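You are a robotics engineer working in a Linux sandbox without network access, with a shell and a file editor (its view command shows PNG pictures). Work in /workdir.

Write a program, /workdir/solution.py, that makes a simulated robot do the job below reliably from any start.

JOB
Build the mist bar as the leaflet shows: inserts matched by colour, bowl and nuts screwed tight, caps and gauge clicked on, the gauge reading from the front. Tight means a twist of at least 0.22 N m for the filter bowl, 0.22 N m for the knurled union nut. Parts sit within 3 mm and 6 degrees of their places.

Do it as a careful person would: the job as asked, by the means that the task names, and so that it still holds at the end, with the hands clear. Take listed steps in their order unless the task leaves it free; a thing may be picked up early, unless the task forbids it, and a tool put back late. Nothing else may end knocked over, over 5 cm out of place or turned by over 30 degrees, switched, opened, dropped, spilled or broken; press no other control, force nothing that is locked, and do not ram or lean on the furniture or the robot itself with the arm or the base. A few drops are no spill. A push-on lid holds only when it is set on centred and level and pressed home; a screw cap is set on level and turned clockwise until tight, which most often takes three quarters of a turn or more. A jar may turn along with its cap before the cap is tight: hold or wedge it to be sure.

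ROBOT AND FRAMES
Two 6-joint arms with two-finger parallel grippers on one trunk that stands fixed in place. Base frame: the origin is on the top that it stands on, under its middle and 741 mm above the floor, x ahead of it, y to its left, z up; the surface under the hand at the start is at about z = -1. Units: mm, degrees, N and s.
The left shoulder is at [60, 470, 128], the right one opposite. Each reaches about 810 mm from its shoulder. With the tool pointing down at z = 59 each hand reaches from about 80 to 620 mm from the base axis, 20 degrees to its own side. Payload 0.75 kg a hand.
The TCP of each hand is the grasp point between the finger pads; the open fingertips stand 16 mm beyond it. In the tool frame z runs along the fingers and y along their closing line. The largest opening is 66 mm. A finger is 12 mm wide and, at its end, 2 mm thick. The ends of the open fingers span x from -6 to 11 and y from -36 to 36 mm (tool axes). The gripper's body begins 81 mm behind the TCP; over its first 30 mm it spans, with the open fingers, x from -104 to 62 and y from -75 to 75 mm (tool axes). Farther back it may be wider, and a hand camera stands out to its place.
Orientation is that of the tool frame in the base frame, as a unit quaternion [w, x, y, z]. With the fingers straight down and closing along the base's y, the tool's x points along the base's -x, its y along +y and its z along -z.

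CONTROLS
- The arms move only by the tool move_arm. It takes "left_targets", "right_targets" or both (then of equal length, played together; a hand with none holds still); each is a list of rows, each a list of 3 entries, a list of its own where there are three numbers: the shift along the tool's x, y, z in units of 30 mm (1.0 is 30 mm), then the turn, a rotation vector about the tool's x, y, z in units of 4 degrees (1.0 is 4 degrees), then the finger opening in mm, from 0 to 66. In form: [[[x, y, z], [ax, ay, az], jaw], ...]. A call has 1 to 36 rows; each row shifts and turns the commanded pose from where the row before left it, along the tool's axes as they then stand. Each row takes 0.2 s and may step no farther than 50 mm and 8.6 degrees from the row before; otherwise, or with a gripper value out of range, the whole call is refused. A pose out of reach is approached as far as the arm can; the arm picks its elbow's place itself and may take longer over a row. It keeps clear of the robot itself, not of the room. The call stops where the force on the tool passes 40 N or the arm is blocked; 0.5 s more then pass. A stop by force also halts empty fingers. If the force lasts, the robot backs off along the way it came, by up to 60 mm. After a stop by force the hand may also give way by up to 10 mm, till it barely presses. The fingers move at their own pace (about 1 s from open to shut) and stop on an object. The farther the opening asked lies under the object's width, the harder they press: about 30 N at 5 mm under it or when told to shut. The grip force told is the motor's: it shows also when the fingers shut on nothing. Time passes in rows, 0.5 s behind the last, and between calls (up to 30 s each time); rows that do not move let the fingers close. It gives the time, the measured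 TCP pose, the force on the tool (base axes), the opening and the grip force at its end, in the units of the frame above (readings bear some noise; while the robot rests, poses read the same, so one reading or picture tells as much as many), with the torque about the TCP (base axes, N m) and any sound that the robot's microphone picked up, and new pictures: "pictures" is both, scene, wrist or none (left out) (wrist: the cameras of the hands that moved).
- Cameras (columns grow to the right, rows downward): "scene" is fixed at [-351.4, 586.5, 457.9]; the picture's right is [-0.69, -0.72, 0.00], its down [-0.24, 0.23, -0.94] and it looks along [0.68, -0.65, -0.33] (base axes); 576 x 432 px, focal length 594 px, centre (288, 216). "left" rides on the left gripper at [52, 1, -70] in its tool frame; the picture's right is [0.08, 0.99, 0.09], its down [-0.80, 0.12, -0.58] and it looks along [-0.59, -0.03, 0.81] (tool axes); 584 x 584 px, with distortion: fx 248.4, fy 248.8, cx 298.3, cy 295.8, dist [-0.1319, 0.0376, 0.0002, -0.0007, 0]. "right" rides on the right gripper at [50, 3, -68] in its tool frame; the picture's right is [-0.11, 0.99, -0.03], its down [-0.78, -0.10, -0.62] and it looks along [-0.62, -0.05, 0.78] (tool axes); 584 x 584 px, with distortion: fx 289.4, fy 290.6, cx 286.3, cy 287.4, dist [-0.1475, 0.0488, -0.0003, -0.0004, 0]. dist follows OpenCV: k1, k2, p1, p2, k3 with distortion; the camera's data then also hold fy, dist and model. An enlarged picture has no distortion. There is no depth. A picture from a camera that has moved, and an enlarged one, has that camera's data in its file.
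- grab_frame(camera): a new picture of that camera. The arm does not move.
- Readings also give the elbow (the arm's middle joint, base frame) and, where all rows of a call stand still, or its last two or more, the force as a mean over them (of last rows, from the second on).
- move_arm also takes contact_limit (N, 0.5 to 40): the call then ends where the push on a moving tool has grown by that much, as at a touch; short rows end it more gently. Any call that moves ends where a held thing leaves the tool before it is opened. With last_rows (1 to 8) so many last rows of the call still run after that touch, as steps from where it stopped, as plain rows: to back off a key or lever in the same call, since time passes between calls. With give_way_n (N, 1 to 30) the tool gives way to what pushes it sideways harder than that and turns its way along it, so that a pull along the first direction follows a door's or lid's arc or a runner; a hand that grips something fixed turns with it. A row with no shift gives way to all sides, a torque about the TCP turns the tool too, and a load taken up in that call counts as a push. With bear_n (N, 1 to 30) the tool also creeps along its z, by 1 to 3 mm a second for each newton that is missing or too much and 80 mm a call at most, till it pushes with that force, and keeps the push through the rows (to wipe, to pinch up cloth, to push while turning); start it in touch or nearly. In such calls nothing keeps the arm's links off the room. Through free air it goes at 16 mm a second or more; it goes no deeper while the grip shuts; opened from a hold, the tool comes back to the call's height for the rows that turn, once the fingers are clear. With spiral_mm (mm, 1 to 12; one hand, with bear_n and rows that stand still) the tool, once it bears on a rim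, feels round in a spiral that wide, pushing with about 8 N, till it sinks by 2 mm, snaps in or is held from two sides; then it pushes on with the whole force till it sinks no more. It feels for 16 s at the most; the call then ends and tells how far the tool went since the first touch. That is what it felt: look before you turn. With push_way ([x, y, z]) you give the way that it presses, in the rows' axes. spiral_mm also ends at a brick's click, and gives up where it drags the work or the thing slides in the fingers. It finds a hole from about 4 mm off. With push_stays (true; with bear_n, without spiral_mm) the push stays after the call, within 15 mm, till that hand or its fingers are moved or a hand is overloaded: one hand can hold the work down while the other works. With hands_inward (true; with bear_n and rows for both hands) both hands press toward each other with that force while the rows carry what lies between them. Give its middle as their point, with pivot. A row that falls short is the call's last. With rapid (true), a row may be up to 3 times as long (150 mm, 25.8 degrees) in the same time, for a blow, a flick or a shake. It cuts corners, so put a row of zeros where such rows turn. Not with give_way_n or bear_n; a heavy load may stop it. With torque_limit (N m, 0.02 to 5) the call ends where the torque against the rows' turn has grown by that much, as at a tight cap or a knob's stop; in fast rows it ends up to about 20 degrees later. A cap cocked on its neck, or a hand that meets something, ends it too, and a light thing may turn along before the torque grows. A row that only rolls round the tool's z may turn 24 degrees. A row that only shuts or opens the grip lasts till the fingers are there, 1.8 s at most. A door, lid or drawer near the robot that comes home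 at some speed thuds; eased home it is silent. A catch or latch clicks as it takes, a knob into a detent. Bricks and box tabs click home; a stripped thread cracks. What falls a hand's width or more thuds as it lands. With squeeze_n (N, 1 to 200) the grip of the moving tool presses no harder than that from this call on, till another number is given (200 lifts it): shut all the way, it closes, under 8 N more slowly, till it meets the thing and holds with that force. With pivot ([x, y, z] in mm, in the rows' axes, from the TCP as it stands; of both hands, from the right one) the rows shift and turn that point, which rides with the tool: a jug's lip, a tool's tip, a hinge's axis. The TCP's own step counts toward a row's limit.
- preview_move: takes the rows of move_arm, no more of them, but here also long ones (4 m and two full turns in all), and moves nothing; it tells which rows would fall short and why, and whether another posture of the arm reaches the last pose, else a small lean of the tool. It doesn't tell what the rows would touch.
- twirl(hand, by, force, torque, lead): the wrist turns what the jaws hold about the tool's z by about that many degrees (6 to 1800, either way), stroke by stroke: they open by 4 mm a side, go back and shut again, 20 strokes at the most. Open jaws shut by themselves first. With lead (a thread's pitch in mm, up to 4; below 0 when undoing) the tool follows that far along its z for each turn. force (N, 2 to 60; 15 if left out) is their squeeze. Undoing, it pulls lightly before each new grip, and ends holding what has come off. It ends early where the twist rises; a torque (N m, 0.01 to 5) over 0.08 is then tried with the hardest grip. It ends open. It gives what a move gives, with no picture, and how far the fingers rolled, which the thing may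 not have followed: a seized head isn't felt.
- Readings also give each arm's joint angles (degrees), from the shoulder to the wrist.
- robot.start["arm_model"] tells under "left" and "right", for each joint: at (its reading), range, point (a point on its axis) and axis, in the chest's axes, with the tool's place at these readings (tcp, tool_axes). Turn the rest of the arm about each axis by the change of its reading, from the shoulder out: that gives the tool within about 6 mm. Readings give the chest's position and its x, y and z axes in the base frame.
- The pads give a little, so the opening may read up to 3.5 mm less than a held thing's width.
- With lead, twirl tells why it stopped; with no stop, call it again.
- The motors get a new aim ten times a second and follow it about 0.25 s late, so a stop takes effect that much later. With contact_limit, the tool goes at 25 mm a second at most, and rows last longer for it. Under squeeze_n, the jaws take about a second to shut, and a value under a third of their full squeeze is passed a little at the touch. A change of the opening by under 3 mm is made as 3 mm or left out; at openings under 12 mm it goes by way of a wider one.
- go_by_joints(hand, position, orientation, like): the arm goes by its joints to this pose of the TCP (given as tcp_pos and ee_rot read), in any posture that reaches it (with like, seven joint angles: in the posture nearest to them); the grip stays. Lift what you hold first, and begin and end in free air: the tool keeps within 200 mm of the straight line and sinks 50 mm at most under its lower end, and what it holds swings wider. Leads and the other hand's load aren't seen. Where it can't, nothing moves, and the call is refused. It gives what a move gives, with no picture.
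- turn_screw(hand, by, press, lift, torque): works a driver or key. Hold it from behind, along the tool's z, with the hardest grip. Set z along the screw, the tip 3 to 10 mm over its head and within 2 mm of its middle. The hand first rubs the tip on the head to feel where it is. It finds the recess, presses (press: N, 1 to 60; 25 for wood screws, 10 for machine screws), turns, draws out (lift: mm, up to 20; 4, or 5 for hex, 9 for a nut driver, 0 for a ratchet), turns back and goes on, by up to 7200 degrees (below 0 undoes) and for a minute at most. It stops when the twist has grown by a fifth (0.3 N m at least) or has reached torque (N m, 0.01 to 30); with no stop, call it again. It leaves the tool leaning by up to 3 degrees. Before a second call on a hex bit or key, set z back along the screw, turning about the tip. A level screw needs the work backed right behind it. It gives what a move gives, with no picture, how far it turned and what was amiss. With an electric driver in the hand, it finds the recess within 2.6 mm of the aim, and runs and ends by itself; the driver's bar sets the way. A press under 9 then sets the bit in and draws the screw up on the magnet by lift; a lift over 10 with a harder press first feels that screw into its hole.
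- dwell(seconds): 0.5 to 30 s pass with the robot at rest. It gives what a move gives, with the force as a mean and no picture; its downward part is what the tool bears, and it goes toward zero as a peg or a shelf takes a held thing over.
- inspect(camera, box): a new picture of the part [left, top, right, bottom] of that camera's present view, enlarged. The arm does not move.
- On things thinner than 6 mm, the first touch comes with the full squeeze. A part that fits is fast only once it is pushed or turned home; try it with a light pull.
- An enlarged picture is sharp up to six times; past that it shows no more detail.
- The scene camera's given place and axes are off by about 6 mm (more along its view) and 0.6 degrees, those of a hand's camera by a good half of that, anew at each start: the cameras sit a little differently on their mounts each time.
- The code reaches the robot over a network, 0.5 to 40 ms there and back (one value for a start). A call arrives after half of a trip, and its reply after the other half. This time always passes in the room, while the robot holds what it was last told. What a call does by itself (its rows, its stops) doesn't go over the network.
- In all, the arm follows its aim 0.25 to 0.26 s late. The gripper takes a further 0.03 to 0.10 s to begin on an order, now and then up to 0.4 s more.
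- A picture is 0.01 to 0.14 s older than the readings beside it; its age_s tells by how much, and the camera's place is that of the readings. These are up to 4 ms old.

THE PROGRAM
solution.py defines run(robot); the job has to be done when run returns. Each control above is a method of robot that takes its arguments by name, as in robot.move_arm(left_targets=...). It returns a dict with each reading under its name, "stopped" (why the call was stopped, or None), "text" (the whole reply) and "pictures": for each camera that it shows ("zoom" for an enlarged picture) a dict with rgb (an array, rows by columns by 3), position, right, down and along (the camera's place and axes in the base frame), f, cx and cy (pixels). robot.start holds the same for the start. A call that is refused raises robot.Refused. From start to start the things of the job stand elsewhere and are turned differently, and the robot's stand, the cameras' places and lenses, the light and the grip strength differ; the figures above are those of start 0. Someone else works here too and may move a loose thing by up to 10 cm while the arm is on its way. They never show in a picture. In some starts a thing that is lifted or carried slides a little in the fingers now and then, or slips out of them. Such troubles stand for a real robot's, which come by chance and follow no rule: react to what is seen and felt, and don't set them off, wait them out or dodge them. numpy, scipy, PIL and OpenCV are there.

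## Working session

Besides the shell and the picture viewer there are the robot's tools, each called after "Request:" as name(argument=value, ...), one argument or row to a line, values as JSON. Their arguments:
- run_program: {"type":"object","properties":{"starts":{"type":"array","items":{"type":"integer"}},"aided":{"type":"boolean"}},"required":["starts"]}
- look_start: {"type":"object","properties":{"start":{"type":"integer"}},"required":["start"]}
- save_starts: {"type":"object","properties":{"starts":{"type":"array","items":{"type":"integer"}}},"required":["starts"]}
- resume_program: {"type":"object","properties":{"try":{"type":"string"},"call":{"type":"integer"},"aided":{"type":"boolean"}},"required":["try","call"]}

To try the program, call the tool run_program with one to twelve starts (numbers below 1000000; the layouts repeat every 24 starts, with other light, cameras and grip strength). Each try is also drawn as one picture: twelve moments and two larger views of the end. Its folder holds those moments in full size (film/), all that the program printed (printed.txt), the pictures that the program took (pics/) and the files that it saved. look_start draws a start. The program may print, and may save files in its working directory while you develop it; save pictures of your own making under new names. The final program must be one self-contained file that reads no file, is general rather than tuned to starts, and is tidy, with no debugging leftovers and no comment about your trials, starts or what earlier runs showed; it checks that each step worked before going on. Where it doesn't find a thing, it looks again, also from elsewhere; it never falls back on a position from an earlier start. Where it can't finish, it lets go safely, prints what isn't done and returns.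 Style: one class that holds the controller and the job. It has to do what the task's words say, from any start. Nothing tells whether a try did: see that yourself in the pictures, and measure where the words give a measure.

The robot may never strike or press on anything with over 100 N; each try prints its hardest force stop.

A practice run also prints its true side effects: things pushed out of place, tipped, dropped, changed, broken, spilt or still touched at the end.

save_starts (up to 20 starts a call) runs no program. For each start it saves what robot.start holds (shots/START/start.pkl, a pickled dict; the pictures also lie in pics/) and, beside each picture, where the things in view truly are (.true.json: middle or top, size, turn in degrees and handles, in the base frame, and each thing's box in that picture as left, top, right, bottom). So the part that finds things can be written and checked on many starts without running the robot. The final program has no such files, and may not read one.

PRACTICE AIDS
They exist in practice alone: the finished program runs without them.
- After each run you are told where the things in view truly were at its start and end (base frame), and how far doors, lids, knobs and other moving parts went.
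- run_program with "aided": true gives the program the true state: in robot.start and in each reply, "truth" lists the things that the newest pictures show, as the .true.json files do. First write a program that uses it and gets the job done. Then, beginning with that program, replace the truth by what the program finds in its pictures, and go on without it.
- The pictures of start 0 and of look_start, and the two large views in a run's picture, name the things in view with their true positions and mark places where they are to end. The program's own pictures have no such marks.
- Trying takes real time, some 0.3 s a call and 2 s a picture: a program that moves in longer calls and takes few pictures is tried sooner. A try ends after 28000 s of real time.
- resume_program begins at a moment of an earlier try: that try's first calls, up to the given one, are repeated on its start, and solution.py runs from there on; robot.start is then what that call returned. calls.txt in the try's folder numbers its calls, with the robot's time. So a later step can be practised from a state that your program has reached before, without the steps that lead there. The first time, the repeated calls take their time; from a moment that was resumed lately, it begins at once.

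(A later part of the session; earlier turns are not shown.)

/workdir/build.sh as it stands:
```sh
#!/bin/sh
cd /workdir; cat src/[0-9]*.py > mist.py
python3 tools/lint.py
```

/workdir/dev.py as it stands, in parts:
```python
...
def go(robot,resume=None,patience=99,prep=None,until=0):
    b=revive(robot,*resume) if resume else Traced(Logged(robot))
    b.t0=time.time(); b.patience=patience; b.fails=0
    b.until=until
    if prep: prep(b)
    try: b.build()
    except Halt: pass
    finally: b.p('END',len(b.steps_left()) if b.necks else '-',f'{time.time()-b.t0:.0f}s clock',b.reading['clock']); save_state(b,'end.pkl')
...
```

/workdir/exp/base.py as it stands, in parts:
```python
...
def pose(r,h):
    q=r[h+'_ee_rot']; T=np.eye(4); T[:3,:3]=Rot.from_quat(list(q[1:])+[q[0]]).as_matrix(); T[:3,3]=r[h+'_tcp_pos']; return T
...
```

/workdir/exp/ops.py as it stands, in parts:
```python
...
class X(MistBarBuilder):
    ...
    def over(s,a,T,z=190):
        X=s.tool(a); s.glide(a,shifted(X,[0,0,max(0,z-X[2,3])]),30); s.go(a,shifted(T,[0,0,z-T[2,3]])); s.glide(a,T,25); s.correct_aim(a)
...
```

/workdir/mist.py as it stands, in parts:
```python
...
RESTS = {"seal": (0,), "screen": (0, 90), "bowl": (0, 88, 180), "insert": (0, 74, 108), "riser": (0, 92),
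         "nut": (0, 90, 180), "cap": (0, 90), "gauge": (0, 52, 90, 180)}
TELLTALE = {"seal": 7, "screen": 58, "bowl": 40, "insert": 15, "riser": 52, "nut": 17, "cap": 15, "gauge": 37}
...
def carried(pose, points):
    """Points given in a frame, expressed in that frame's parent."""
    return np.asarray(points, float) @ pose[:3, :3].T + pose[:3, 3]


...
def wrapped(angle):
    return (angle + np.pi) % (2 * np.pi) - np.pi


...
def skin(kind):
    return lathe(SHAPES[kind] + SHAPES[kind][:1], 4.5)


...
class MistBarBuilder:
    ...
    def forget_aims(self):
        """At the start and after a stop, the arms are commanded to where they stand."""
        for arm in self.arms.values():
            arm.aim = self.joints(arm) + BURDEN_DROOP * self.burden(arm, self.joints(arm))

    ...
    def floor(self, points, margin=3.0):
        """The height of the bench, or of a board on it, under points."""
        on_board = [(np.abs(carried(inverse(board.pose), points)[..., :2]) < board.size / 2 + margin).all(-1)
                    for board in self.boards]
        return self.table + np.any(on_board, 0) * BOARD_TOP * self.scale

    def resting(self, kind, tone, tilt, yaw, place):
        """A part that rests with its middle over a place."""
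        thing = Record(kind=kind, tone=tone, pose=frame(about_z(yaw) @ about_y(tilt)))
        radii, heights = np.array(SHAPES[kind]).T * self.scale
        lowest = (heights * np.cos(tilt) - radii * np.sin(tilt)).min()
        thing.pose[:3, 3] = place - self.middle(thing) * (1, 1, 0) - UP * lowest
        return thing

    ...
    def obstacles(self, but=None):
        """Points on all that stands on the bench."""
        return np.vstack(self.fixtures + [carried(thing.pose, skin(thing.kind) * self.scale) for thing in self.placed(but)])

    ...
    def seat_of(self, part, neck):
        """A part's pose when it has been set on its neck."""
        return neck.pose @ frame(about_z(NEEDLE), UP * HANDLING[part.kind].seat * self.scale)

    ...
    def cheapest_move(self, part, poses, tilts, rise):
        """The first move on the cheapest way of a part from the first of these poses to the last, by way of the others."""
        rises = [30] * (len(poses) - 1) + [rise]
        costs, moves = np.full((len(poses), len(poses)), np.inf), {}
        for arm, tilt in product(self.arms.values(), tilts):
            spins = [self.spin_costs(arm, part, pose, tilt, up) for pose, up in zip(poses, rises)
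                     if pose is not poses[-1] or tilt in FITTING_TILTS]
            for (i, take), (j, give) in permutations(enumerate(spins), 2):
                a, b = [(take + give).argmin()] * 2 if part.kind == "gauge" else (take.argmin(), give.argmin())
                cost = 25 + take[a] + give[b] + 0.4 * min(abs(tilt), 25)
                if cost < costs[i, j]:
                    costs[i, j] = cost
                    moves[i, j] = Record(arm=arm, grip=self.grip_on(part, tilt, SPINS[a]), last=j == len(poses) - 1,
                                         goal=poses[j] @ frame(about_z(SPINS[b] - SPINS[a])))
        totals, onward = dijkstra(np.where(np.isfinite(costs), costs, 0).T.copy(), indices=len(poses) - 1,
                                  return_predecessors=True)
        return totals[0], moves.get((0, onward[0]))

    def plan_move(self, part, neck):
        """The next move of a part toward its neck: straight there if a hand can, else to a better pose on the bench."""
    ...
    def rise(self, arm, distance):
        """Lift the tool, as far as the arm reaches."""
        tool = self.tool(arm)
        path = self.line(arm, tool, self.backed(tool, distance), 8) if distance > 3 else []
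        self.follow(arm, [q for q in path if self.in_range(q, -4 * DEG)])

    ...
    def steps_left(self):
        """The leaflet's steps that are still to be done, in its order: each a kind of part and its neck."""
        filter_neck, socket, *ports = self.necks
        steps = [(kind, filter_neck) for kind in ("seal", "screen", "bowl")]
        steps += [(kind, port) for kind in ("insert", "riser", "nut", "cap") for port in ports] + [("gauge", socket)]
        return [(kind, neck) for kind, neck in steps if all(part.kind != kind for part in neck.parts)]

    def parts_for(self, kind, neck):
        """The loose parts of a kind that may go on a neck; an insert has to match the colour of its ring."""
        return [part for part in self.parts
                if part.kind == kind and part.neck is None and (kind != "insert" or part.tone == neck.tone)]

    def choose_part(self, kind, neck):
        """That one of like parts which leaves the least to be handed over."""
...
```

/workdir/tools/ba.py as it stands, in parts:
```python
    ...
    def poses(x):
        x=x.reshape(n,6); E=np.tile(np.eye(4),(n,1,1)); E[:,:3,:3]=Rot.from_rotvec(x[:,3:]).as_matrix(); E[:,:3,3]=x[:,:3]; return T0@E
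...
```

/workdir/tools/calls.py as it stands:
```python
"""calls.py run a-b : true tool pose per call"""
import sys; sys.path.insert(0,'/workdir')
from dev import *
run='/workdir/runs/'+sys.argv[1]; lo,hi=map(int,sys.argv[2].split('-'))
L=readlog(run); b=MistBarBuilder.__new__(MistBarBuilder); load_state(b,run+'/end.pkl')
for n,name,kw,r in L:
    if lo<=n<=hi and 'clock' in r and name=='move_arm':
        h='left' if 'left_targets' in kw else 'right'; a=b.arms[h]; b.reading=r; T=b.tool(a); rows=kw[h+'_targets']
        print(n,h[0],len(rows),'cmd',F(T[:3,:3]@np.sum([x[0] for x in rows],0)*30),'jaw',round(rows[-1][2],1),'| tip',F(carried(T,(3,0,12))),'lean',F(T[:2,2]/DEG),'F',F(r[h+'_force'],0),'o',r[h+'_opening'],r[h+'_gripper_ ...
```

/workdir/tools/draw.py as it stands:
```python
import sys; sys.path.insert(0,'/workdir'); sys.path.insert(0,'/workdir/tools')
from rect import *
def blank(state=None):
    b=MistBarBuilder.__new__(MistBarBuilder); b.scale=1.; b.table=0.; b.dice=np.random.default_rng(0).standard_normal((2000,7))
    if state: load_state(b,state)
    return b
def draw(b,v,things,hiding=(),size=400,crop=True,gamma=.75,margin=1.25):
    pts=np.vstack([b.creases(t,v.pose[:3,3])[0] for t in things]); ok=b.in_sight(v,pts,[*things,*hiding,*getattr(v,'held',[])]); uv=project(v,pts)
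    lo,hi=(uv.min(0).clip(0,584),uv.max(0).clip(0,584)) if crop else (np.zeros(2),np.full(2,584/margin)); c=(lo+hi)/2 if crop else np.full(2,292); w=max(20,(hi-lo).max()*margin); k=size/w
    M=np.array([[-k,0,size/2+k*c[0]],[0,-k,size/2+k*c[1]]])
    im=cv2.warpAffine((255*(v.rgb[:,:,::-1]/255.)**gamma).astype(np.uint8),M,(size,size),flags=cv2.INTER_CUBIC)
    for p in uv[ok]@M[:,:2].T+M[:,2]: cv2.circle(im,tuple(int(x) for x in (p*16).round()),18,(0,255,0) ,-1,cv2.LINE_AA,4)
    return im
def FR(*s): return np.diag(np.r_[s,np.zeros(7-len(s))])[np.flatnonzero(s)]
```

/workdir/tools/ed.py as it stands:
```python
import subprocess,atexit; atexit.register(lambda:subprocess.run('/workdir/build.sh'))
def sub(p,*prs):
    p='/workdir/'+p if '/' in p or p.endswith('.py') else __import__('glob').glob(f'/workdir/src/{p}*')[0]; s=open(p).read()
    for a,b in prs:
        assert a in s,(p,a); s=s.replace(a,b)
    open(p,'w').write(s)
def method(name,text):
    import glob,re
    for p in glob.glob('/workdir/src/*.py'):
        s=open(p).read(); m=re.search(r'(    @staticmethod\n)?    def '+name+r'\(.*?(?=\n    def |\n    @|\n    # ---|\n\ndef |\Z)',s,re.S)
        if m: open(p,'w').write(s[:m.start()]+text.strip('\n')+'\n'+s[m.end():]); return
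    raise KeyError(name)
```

View /workdir/viz/m.png

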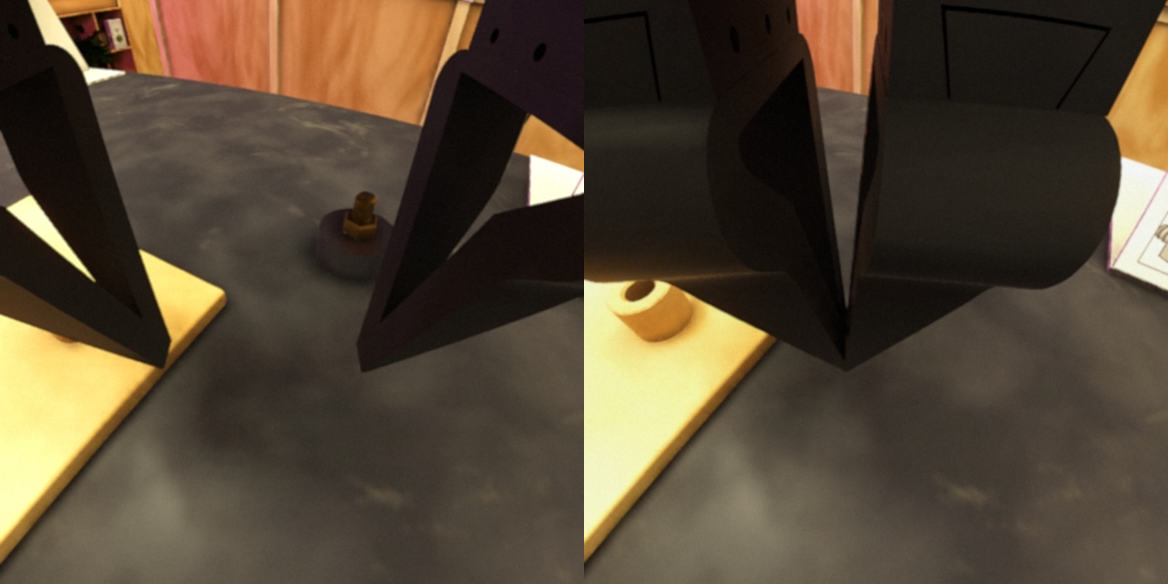

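```bash
cd /workdir
cat > tools/t_rest.py <<'E'
import sys; sys.path.insert(0,'/workdir/tools')
from label import *
st=sys.argv[1]; N=int(sys.argv[2]); want=sys.argv[3:]
b=blank(st); rng=np.random.default_rng(3); seen=set()
for kind,neck in b.steps_left():
    p=b.choose_part(kind,neck); home=p.pose[:3,3].copy()
    for tilt in RESTS[kind] if kind not in seen else ():
        if want and f'{kind}{tilt}' not in want: continue
        o=[]; t0=time.time()
        for k in range(N):
            while True:
                at=home+np.r_[rng.uniform(-100,100,2),0]; at[2]=b.floor(at)
                p.pose=b.resting(kind,p.tone,tilt*DEG,rng.uniform(0,6.3),at).pose
                pts=carried(p.pose,skin(kind)*b.scale)
                if cKDTree(b.obstacles(but=p)).query(pts)[0].min()>4 and np.ptp(b.floor(pts))==0: break
            s=''
            for _ in range(5):
                try: m=b.plan_move(p,neck)
                except RuntimeError: s+=f'FAIL@{F(at[:2],0)}'; break
                s+=m.arm.name[0].upper()+f'{wrapped(np.arctan2(m.grip[0,2],m.grip[2,2])-np.pi)/DEG:.0f}'+('' if m.last else ('>' if m.goal[2,2]>.9 else '^' if m.goal[2,2]<-.9 else '~')); p.pose=m.goal
                if m.last: break
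            else: s+='LOOP'
            o.append(s)
        print(kind,tilt,f'{time.time()-t0:.0f}s',*o,flush=True)
    seen.add(kind); p.pose=b.seat_of(p,neck); p.neck=neck; neck.parts.append(p)
E
python3 - <<'E'
import sys; sys.path.insert(0,'tools')
from ed import *
sub('07',('"gauge": (0, 52, 90, 180)','"gauge": (0, 90, 52, 180)'))
E
nproc; python3 tools/t_rest.py runs/060_start103/s63.pkl 5 bowl180 nut180 gauge180 > viz/r1.txt & python3 tools/t_rest.py runs/060_start103/s63.pkl 4 gauge52 gauge90 nut90 cap90 > viz/r2.txt &  python3 tools/t_rest.py runs/060_start103/s63.pkl 4 screen90 insert74 insert108 riser92 > viz/r3.txt; wait; cat viz/r[123].txt
```

```text
2
bowl 180 190s L135~L-38>L0 L135~L-38>L0 L135~L-38>L0 L135~L-38>L0 L135~L-38>L0
nut 180 166s R-135~R48>L0 R135~R48>L0 R-135~R48>L0 R-135~L-38>L0 R-135~R48>L0
gauge 180 114s L-135~L48>L0 L-135~L48>L0 FAIL@399,216 L-135~L48>L0 L-135~L60>L0
nut 90 68s R-38>L0 R-38>L0 R-38>L0 R48>L0
cap 90 90s R48>L0 R-38>L0 R-38>L0 R-90~R-38>L0
gauge 90 44s L-48>L0 L48>L0 L-48>L0 L48>L0
gauge 52 11s L0 L0 L60>L0 L0
screen 90 98s L60>L0 L60>L0 L60>L0 L-90~L-48>L0
insert 74 35s R-20 R-20 R60>R0 R60>R0
insert 108 104s R90~R-20 R-90~L-20 R90~R-20 R90~L-20
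riser 92 47s L60>L0 L60>L0 R60>L0 L60>L0
```

```bash
cd /workdir && python3 - <<'E'
import sys; sys.path.insert(0,'tools')
from ed import *
sub('70',('''                a, b = [(take + give).argmin()] * 2 if part.kind == "gauge" else (take.argmin(), give.argmin())
''','''                last = j == len(poses) - 1
                keyed = part.kind == "gauge" and (last or poses[i][2, 2] > 0.9)
                a, b = [(take + give).argmin()] * 2 if keyed else (take.argmin(), give.argmin())
'''),("SPINS[a]), last=j == len(poses) - 1,","SPINS[a]), last=last,"))
E
cat > solution.py <<'E'
import sys; sys.path.insert(0,'/workdir')
from dev import *
def prep(b):
    for kind,neck in b.steps_left()[:-1]:
        p=b.parts_for(kind,neck)[0]; p.pose=b.seat_of(p,neck); p.neck=neck; neck.parts.append(p)
    b.forget_aims(); b.rise(b.arms['left'],80)
def run(robot): go(robot,('060_start103',63),patience=6,prep=prep)
E
python3 tools/t_rest.py runs/060_start103/s63.pkl 12 gauge180 > viz/r1.txt &
```

```text
(no output)
```

Request:
resume_program(
  try="059_start103",
  call=1371,
)

```text
start 103: the program ran to its end; ended at 2002 s after 161 calls; force stops 1, the hardest at 53 N; side effects: mb nut0 was turned back after it was tightened; picture: runs/062_start103/film.png
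truly, at the start (base frame, mm): filter seal middle [232.0, 440.0, 23.0], turned -88.0 degrees; filter screen middle [123.0, 130.0, 28.0], turned 130.0 degrees; flow insert middle [62.0, -212.0, 23.0], turned -56.0 degrees; riser tube middle [387.0, -180.0, 33.0], turned 7.0 degrees; flow insert middle [119.0, -109.0, 23.0], turned -173.0 degrees; riser tube middle [319.0, -6.0, 33.0], turned -88.0 degrees; flow insert middle [90.0, -160.0, 23.0], turned -146.0 degrees; riser tube middle [178.0, -379.0, 33.0], turned 179.0 degrees; filter bowl middle [317.0, 418.0, 32.0], turned 92.0 degrees; pressure gauge middle [331.0, 281.0, 18.0], turned 14.0 degrees; knurled union nut middle [238.0, -158.0, 19.0], turned 111.0 degrees; mist cap middle [164.0, -147.0, 19.0], turned 2.0 degrees; knurled union nut middle [186.0, -207.0, 19.0], turned 158.0 degrees; mist cap middle [128.0, -189.0, 19.0], turned -56.0 degrees; knurled union nut middle [163.0, -276.0, 19.0], turned -99.0 degrees; mist cap middle [111.0, -251.0, 19.0], turned 80.0 degrees
truly, at the end (base frame, mm): filter seal middle [191.0, 190.0, 52.0], turned -108.0 degrees; riser tube middle [187.0, 2.0, 98.0], turned 27.0 degrees; riser tube middle [188.0, 63.0, 98.0], turned -113.0 degrees; riser tube middle [185.0, -59.0, 98.0], turned -153.0 degrees; filter bowl middle [191.0, 190.0, 85.0], turned 121.0 degrees; pressure gauge middle [189.0, 124.0, 69.0], turned -91.0 degrees; knurled union nut middle [188.0, 63.0, 63.0], turned -26.0 degrees; mist cap middle [185.0, -59.0, 133.0], turned 26.0 degrees; knurled union nut middle [185.0, -59.0, 63.0], turned 136.0 degrees; mist cap middle [187.0, 2.0, 133.0], turned -62.0 degrees; knurled union nut middle [187.0, 2.0, 63.0], turned -103.0 degrees; mist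 cap middle [188.0, 63.0, 133.0], turned -36.0 degrees; filter parts board middle [275.0, 402.0, 14.0], turned -91.0 degrees
Setback: the gauge isn't where it was seen
Setback: the gauge isn't where it was seen
The mist bar is built.
```

```bash
cd /workdir && cut -c1-130 runs/$(ls runs | tail -1)/out.txt | grep -v "needle"; cat viz/r1.txt
```

```text
64 STEP gauge 1 2s
64   plan left 0  0s
66   locate gauge 0.01 d 0.0,0.0,0.0 r 0.0,0.0 at 329.3,282.3,-2.0 #0 [0.01,0.01,0.01 0.01] NO
66 SETBACK RuntimeError("the gauge isn't where it was seen")
67 recovered []
67 STEP gauge 1 7s
75   confirm gauge 0.54 d -0.3,-0.1,1.5 r 0.0,-0.1 at 415.4,280.7,33.3 #17 [0.24,0.07,0.16 0.54]
75 stock 1 missing [] ['gauge 415,281,15 t180']
75   plan left -135 400,303,18 17s
77   locate gauge 0.36 d -2.3,0.8,-0.0 r 0.2,-0.0 at 414.2,279.3,35.0 #0 [0.36,0.05,0.36 0.36]
83   shut -2.2 31.3
85   grip gauge 0.32 d 0.8,0.8,-1.0 r -0.1,-1.9 at 416.9,279.3,78.6 #0 [0.32,0.32,0.32 0.33]
87   grip gauge 0.30 d -0.4,0.1,0.0 r 0.0,2.1 at 398.2,302.1,52.1 #0 [0.30,0.30,0.30 0.31]
97   press 5.5/-2 6.4/3 2.2/2 -0.3/3 -0.2/3 -1.1/8 -1.0/7 -1.1/7 -0.9/0 xy 0.8,-0.4
99   plan left 48 296,36,-2 7s
102   locate gauge 0.42 d -0.0,-0.3,-1.4 r 0.1,-0.0 at 401.5,302.5,18.3 #0 [0.42,0.11]
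110   shut -2.0 31.0
112   grip gauge 0.49 d 0.1,0.9,0.5 r -0.3,0.3 at 400.4,304.9,62.7 #0 [0.49,0.49,0.49]
115   grip gauge 0.53 d 0.0,-0.1,-0.1 r 0.0,-0.1 at 294.3,37.4,33.7 #0 [0.53,0.52,0.52]
117   unsettled set_down 75.5,-3.2,69.7 -15.0,-11.2,-20.6 F -0,-2,-5
119   ! stopped in row 9 (left hand): the force on the tool passed its limit at 53 N (the readings None
120   press 71.1/-5 54.2/-6 32.1/3 32.1/1 xy -65.3,27.4
122   plan left 0  0s
124   locate gauge 0.03 d 0.0,0.0,0.0 r 0.0,0.0 at 202.0,57.7,37.1 #0 [0.03,0.02,0.03 0.04] NO
124 SETBACK RuntimeError("the gauge isn't where it was seen")
125 recovered []
125 STEP gauge 1 136s
134   confirm gauge 0.34 d 0.0,0.0,0.0 r 0.0,0.0 at 133.8,-109.2,16.7 #1 [0.06,0.34,0.08 0.34] NO
134 stock 1 missing ['gauge'] []
143   confirm gauge 0.39 d 0.2,0.1,1.0 r 0.2,-0.4 at 279.4,19.1,34.3 #16 [0.03,0.11,0.03 0.40]
143 stock 1 missing [] ['gauge 279,19,15 t180']
143   plan left -135 315,114,18 19s
145   locate gauge 0.37 d -2.1,-0.1,0.3 r 0.4,-0.1 at 278.0,18.3,35.5 #0 [0.37,0.09,0.38 0.38]
153   shut -1.9 31.3
155   grip gauge 0.43 d 0.5,0.8,-2.1 r -0.2,0.8 at 279.0,17.2,79.4 #0 [0.43,0.43,0.42]
157   grip gauge 0.34 d -0.1,-0.0,-0.0 r 0.0,-0.2 at 314.1,114.4,53.1 #0 [0.34,0.34,0.35 0.35]
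163   press 6.8/3 3.7/2 1.0/4 0.8/5 0.7/8 0.8/0 xy -0.8,-0.4
165   plan left 60 296,36,-2 11s
168   locate gauge 0.36 d -1.1,4.0,0.8 r -0.1,-0.5 at 317.3,111.2,17.6 #0 [0.36,0.01,0.19 0.36]
174   shut -2.0 31.1
176   grip gauge 0.39 d 0.2,0.9,-0.4 r -0.0,-0.2 at 317.5,109.7,63.9 #0 [0.39,0.39,0.38]
178   grip gauge 0.39 d -0.1,-0.0,0.3 r -0.1,0.1 at 294.0,38.5,32.7 #0 [0.39,0.40,0.39]
186   press 5.6/2 4.3/2 2.5/3 0.2/3 0.2/3 0.2/6 0.2/10 0.3/-0 xy -0.2,-0.2
188   plan left 0  0s
191   locate gauge 0.58 d -1.5,1.2,0.5 r -0.3,-0.2 at 296.2,37.6,-1.8 #0 [0.58,0.37]
191   plan left 0  0s
193   locate gauge 0.59 d -1.0,0.4,-0.1 r -0.3,-0.3 at 297.3,37.2,-1.7 #0 [0.59,0.37]
198   shut -2.0 31.4
200   grip gauge 0.56 d 0.1,0.5,-0.7 r 1.9,0.2 at 297.6,37.3,44.9 #0 [0.56,0.55,0.55]
202   neck socket 0.52 d 0.0,0.5,1.6 r 0.0,0.0 at 187.5,124.5,-1.1 
203   grip gauge 0.59 d 0.0,0.0,0.0 r 0.0,0.0 at 194.5,94.3,145.9 #0 [0.59,0.59,0.59]
207   grip gauge 0.56 d 0.0,0.0,0.0 r 0.0,0.0 at 187.3,124.8,66.4 #0 [0.56,0.56,0.56]
217   ! None snap
218   press 16.0/3 12.8/0 9.8/2 7.0/4 5.1/4 2.9/5 0.8/4 0.6/6 0.3/16 0.3/15 -0.4/16 -0.3/2 xy 0.2,0.0
222   fitted gauge 0.57 d -0.1,0.3,0.6 r -0.4,-0.1 at 188.0,124.5,49.7 #0 [0.57,0.57]
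224 END 0 319s clock 2002.3
gauge 180 301s FAIL@246,230 R-135~R60>L0 R-135~R60>L0 FAIL@252,261 L-135~L-38>L0 L-135~L48>L0 L-135~L-38>L0 L-135~L48>L0 R-135~R60>L0 R-135~R60>L0 L-135~L48>L0 L135~L48>L0
```

```bash
cd /workdir && python3 tools/calls.py 062_start103 108-121 | cut -c1-420; wc -l src/*; cat solution.py
```

```text
108 l 1 cmd -0.1,0.5,0.4 jaw 61.6 | tip 426.2,315.8,18.5 lean -33.3,-18.9 F 12,-2,-4 o 62.1 0.2  
109 l 1 cmd 2.1,-0.0,1.3 jaw 61.6 | tip 426.6,317.2,19.6 lean -33.2,-19.0 F 12,-1,-3 o 62.1 0.0  
110 l 1 cmd 0.0,0.0,0.0 jaw 0.0 | tip 426.2,317.7,19.5 lean -33.3,-18.9 F 11,-3,-0 o 37.6 31.0  
111 l 9 cmd 2.5,-1.1,47.1 jaw 0.0 | tip 426.5,318.5,64.0 lean -33.5,-18.8 F -0,-0,-6 o 37.6 31.0  
113 l 36 cmd -109.2,177.4,-152.6 jaw 0.0 | tip 306.5,20.9,173.7 lean -38.0,-21.0 F 1,-2,3 o 37.6 31.4  
114 l 5 cmd -8.0,22.3,-111.8 jaw 0.0 | tip 295.0,38.6,63.1 lean -37.4,-19.8 F 2,-1,3 o 37.6 30.6  
116 l 27 cmd -16.7,-7.3,-25.6 jaw 0.0 | tip 296.3,36.7,38.5 lean 19.7,-37.5 F 3,-4,-2 o 37.6 30.8  
117 l 3 cmd 64.6,25.7,76.7 jaw 0.0 | tip 365.9,41.8,101.6 lean 29.2,-43.8 F -0,-2,-5 o 37.6 30.9  
118 l 12 cmd -207.3,-157.5,118.2 jaw 0.0 | tip 321.9,42.9,82.8 lean 24.2,-40.1 F 4,-2,-6 o 37.6 31.3  
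119 l 10 cmd -232.1,47.0,-19.5 jaw 0.0 | tip 219.2,62.3,60.4 lean -6.5,-39.0 F -0,1,3 o 37.4 31.1  stopped in row 9 (left hand): the force on the tool passed i
120 l 3 cmd 0.2,-0.3,2.9 jaw 0.0 | tip 219.7,60.6,60.3 lean -6.3,-39.4 F -0,0,1 o 37.4 31.1  
121 l 3 cmd 0.0,0.0,0.0 jaw 46.4 | tip 222.8,61.9,60.3 lean -6.0,-39.4 F 1,2,-0 o 46.2 0.0  
    61 src/00_head.py
    19 src/05_shapes.py
    47 src/07_bench.py
   111 src/10_math.py
    85 src/20_shape.py
   230 src/30_motion.py
   124 src/40_calib.py
   128 src/50_outline.py
   276 src/60_search.py
   212 src/70_plan.py
   429 src/80_handle.py
   154 src/90_job.py
  1876 total
import sys; sys.path.insert(0,'/workdir')
from dev import *
def prep(b):
    for kind,neck in b.steps_left()[:-1]:
        p=b.parts_for(kind,neck)[0]; p.pose=b.seat_of(p,neck); p.neck=neck; neck.parts.append(p)
    b.forget_aims(); b.rise(b.arms['left'],80)
def run(robot): go(robot,('060_start103',63),patience=6,prep=prep)
```

```bash
cd /workdir && cat src/30_motion*
```

```text
class MistBarBuilder:
    """The controller of the two arms and the job that it does."""

    def __init__(self, robot):
        self.robot = robot
        self.reading = robot.start
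        self.arms = {hand: self.describe_arm(hand) for hand in HANDS}
        self.forget_aims()
        self.survey_views = []
        self.matches = {}
        self.landmarks = np.zeros((0, 3))
        self.table = 0.0
        self.scale = 1.0
        self.necks, self.boards, self.fixtures = [], [], []
        self.parts = [Record(kind=kind, tone=tone, pose=None, neck=None, stuck=False)
                      for kind in TONES for tone in TONES[kind]]
        self.misses, self.holdups, self.clicked = [], [], False
        self.cells = PLAN_CORNER + CELL * np.dstack(np.meshgrid(*map(np.arange, PLAN_SIZE)))
        self.on_boards = np.zeros(PLAN_SIZE[::-1], bool)
        self.dice = np.random.default_rng(0).standard_normal((2000, 7))

    # ------------------------------------------------------------------ arms

    def describe_arm(self, hand):
        start = self.robot.start
        model, picture = start["arm_model"][hand], start["pictures"][hand]
        mirror = np.sign(model["axis"][0][2])
        shoulder = np.round(np.add(model["point"][1], start["chest position"]))
        arm = Record(name=hand, shoulder=shoulder, side=np.sign(shoulder[1]), lens=picture, jaw=66.0, load=None,
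                     grip=None, signs=np.array([mirror, 1, 1, mirror, 1, mirror]),
                     terms=np.zeros(len(CALIBRATION_SPREAD)))
        axes = Rotation.from_matrix(np.array([picture["right"], picture["down"], picture["along"]]).T).as_matrix()
        arm.mount = inverse(arm_chain(shoulder, self.joints(arm))[0]) @ frame(axes, picture["position"])
        return arm

    def other(self, arm):
        return self.arms["left" if arm.name == "right" else "right"]

    def joints(self, arm):
        """The motors' angles, made finer than they are read with the help of the read tool pose."""
        q = np.array(self.reading[arm.name + "_joint angles"])[JOINTS] * DEG * arm.signs
        rotation = Rotation.from_quat(np.roll(self.reading[arm.name + "_ee_rot"], -1)).as_matrix()
        pose = arm_chain(arm.shoulder, q)[0]
        error = np.r_[self.reading[arm.name + "_tcp_pos"] - pose[:3, 3], turn_of(rotation @ pose[:3, :3].T)]
        weight = np.array([1 / 70] * 3 + [1] * 3)
        jacobian = arm_jacobian(arm.shoulder, q, pose[:3, 3]) * weight[:, None]
        return q + np.linalg.solve(jacobian.T @ jacobian + np.eye(6), jacobian.T @ (error * weight))

    @staticmethod
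    def joint_error(arm, q):
        """How far the links stand from the motors' angles: fixed offsets and sag under their weight."""
        pose, points, axes = arm_chain(arm.shoulder, q)
        reach = pose[:3, 3] - 110 * pose[:3, 2] - points[1:5]
        lever = (axes[1:5, 0] * reach[:, 1] - axes[1:5, 1] * reach[:, 0]) / 300
        return arm.terms[:6] + np.r_[0, arm.terms[6:10] * lever, 0]

    def tool_at(self, arm, q):
        """The true tool pose at these motor angles."""
        return arm_chain(arm.shoulder, q + self.joint_error(arm, q))[0]

    def tool(self, arm):
        return self.tool_at(arm, self.joints(arm))

    def camera_at(self, arm, q):
        return self.tool_at(arm, q) @ arm.mount @ frame(turn(arm.terms[13:]), arm.terms[10:13])

    def motors_for(self, arm, pose):
        """Motor angles that truly bring the tool to a pose."""
        q = arm_joints(arm.shoulder, pose)
        return q - self.joint_error(arm, q - arm.terms[:6])

    @staticmethod
    def in_range(q, margin=0.0):
        return bool(np.all(q > JOINT_LOW + margin) and np.all(q < JOINT_HIGH - margin))

    def opening(self, arm):
        return self.reading[arm.name + "_opening"]

    def push_on(self, arm):
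        """The upward force on the tool."""
        return self.reading[arm.name + "_force"][2]

    def call(self, control, **arguments):
        reply = getattr(self.robot, control)(**arguments)
        if "clock" in reply:
            self.reading = reply
            self.clicked |= "snap" in str(reply.get("heard"))
        return reply

    @staticmethod
    def burden(arm, q):
        """For each joint, how much more of the arm's weight it bears than with the arm drawn in."""
        lever = np.linalg.norm((carried(arm_chain(arm.shoulder, q)[0], (0, 0, -110)) - arm.shoulder)[:2])
        return np.eye(6)[1] * (lever / 300 - 0.75)

    def friction(self, arm, q):
        return FRICTION + BURDEN_FRICTION * self.burden(arm, q)

    def rows_for(self, arm, aims):
        """The rows of move_arm that lead from the present aim through these, with steps that are too long split up."""
        poses = [arm_chain(arm.shoulder, q - BURDEN_DROOP * self.burden(arm, q))[0] for q in [arm.aim, *aims]]
        rows = []
        for last, pose in zip(poses, poses[1:]):
            shift, twist = carried(inverse(last), pose[:3, 3]), turn_of(inverse(last) @ pose)
            count = int(max(np.linalg.norm(shift) / 49, np.linalg.norm(twist) / (8.5 * DEG))) + 1
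            rows += [[(turn(-twist * k / count) @ shift / count / 30).round(6).tolist(),
                      (twist / count / (4 * DEG)).round(6).tolist(), float(arm.jaw)] for k in range(count)]
        return rows

    def play(self, arm, aims, free=True, **options):
        """Aim the motors at these angles in turn. Returns why the move was stopped, or None.

        In free air each joint ends within its friction of the aim, which keeps the aim's estimate true.
        """
        rows, start, expected = self.rows_for(arm, aims), self.tool(arm), self.joints(arm)
        for first in range(0, len(rows), 36):
            stopped = self.call("move_arm", **{arm.name + "_targets": rows[first:first + 36]}, **options)["stopped"]
            if stopped:
                self.forget_aims()
                if arm.load and "left the tool" in stopped:
                    self.lose_load(arm)
                return stopped
        for aim in aims:
            band = self.friction(arm, aim)
            expected = np.clip(expected, aim - band, aim + band)
        trust = np.interp(np.linalg.norm(self.tool(arm)[:3, 3] - start[:3, 3]), (0, 100), (0.3, 0.7))
        arm.aim = aims[-1] + free * trust * (self.joints(arm) - expected)
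        return None

    def forget_aims(self):
        """At the start and after a stop, the arms are commanded to where they stand."""
        for arm in self.arms.values():
            arm.aim = self.joints(arm) + BURDEN_DROOP * self.burden(arm, self.joints(arm))

    def paced(self, arm, corners, speed):
        """Motor angles, one set a row, along a path in joint space, eased in and out."""
        corners = np.array(corners)
        cost = [0.0]
        for a, b in zip(corners[:-1], corners[1:]):
            middle = (a + b) / 2
            rate = arm_jacobian(arm.shoulder, middle, arm_chain(arm.shoulder, middle)[0][:3, 3]) @ (b - a)
            cost.append(cost[-1] + max(np.linalg.norm(rate[:3]) / speed, np.linalg.norm(rate[3:]) / (7 * DEG),
                                       np.abs(b - a).max() / (10 * DEG), 1e-6))
        steps = np.r_[0.4, np.ones(max(0, int(np.ceil(cost[-1] - 1.3)))), 0.6, 0.3] if cost[-1] > 0.4 else np.ones(1)
        marks = np.cumsum(steps) / steps.sum() * cost[-1]
        return list(np.array([np.interp(marks, cost, column) for column in corners.T]).T)

    def swing(self, arm, goals, speed=40.0):
        """Move along straight lines in joint space through these motor angles."""
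        corners = [self.joints(arm)]
        for goal in goals:
            count = int(np.abs(goal - corners[-1]).max() / (3 * DEG)) + 2
            corners += list(np.linspace(corners[-1], goal, count)[1:])
        self.follow(arm, self.paced(arm, corners, speed) + [goals[-1]])

    def follow(self, arm, path, **options):
        """Move through motor angles, each joint's aim leading by as much as its friction holds it back.
        Returns whether a limit among the options ended the move."""
        last = self.joints(arm)
        lead, aims = arm.aim - last, []
        for q in path:
            band = self.friction(arm, q)
            lead = np.clip(lead + band * (q - last) / (0.08 * DEG), -band, band)
            aims += [q + lead] if aims or len(path) == 1 else [last + lead, q + lead]
            last = q
        stopped = aims and self.play(arm, aims, **options)
        if stopped and not options:
            raise RuntimeError(f"the {arm.name} arm was stopped")
        return bool(stopped)

    def line(self, arm, start, goal, step):
        """Motor angles along a straight line of the tool, with shorter steps at its end."""
        shift, twist = goal[:3, 3] - start[:3, 3], turn_of(goal[:3, :3] @ start[:3, :3].T)
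        count = int(max(np.linalg.norm(shift) / step, np.linalg.norm(twist) / (5 * DEG)))
        marks = np.cumsum(np.r_[np.ones(count), 0.7, 0.4, 0.2])
        return [self.motors_for(arm, frame(turn(twist * part) @ start[:3, :3], start[:3, 3] + shift * part))
                for part in marks / marks[-1]]

    def glide(self, arm, goal, step=15.0):
        self.follow(arm, self.line(arm, self.tool(arm), goal, step))

    def settle(self, arm, goal, point=(0, 0, 0), across=0.6, along=1.5, tries=8):
        """Nudge the joints till a point that rides with the tool is where the goal pose has it.
        Gives up where the arm doesn't follow, rather than lean on what holds it."""
        tolerance, strain = np.array([across, across, along] + [1.2 * DEG] * 3), np.zeros(3)
        for tries_left in range(tries, -1, -1):
            q, pose = self.joints(arm), self.tool(arm)
            miss = carried(goal, point) - carried(pose, point)
            error = np.r_[miss, turn_of(goal[:3, :3] @ pose[:3, :3].T)] / tolerance
            if max(np.hypot(*error[:2]), *np.abs(error[2:])) < 1:
                return True
            strain += miss * (tries_left < tries)
            if not tries_left or self.push_on(arm) > 22 or np.linalg.norm(strain) > 20:
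                return False
            slope = arm_jacobian(arm.shoulder, q, carried(pose, point)) / tolerance[:, None] * DEG
            self.follow(arm, [q + np.linalg.solve(slope.T @ slope + 0.2 * np.eye(6), slope.T @ error) * DEG])

    def set_jaw(self, arm, opening):
        arm.jaw = float(np.clip(opening, 0, 66))
        self.play(arm, [arm.aim] * 3, free=False)

    @staticmethod
    def outlook(arm, bearing, radius, roll, lean, sway, height=TRAVEL_HEIGHT):
        """A tool pose over the bench, given as in SURVEY."""
        heading = about_z(-arm.side * bearing * DEG)
        rotation = heading @ about_y(np.pi - lean * DEG) @ turn([sway * DEG, 0, 0]) @ about_z(-arm.side * roll * DEG)
        return frame(rotation, np.r_[arm.shoulder[:2], height] + heading[:, 0] * radius)

    # ------------------------------------------------------------------ pictures

    def snap(self, arm, points=None):
        """An enlarged picture of a hand's camera that holds these points, or of all ahead of the fingers."""
        lens, q = arm.lens, self.joints(arm)
        size = np.array(lens["rgb"].shape[1::-1])
        low, high = np.array([-0.85, -1.3]), np.array([0.85, 0.4])
        if points is not None:
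            flat = project(Record(pose=self.camera_at(arm, q), focal=1.0, centre=0.0), points)
            low, high = np.clip(flat.min(0), -1.6, 1.6), np.clip(flat.max(0), -1.6, 1.6)
        corners = np.array(list(product(*zip(low, high))))
        square = (corners ** 2).sum(1, keepdims=True)
        pixels = corners * (1 + lens["dist"][0] * square + lens["dist"][1] * square ** 2) * lens["f"]
        pixels += [lens["cx"], lens["cy"]]
        first = np.clip(pixels.min(0), 0, size - 60)
        box = np.r_[first, np.clip(pixels.max(0), first + 60, size)]
        picture = self.call("inspect", camera=arm.name, box=[int(v) for v in box])["pictures"]["zoom"]
        return Record(arm=arm, q=q, pose=self.camera_at(arm, q), tool=self.tool_at(arm, q), jaw=self.opening(arm),
                      rgb=np.ascontiguousarray(picture["rgb"], np.uint8), focal=float(picture["f"]),
                      centre=np.array([picture["cx"], picture["cy"]]) - 0.5, held=[])
```

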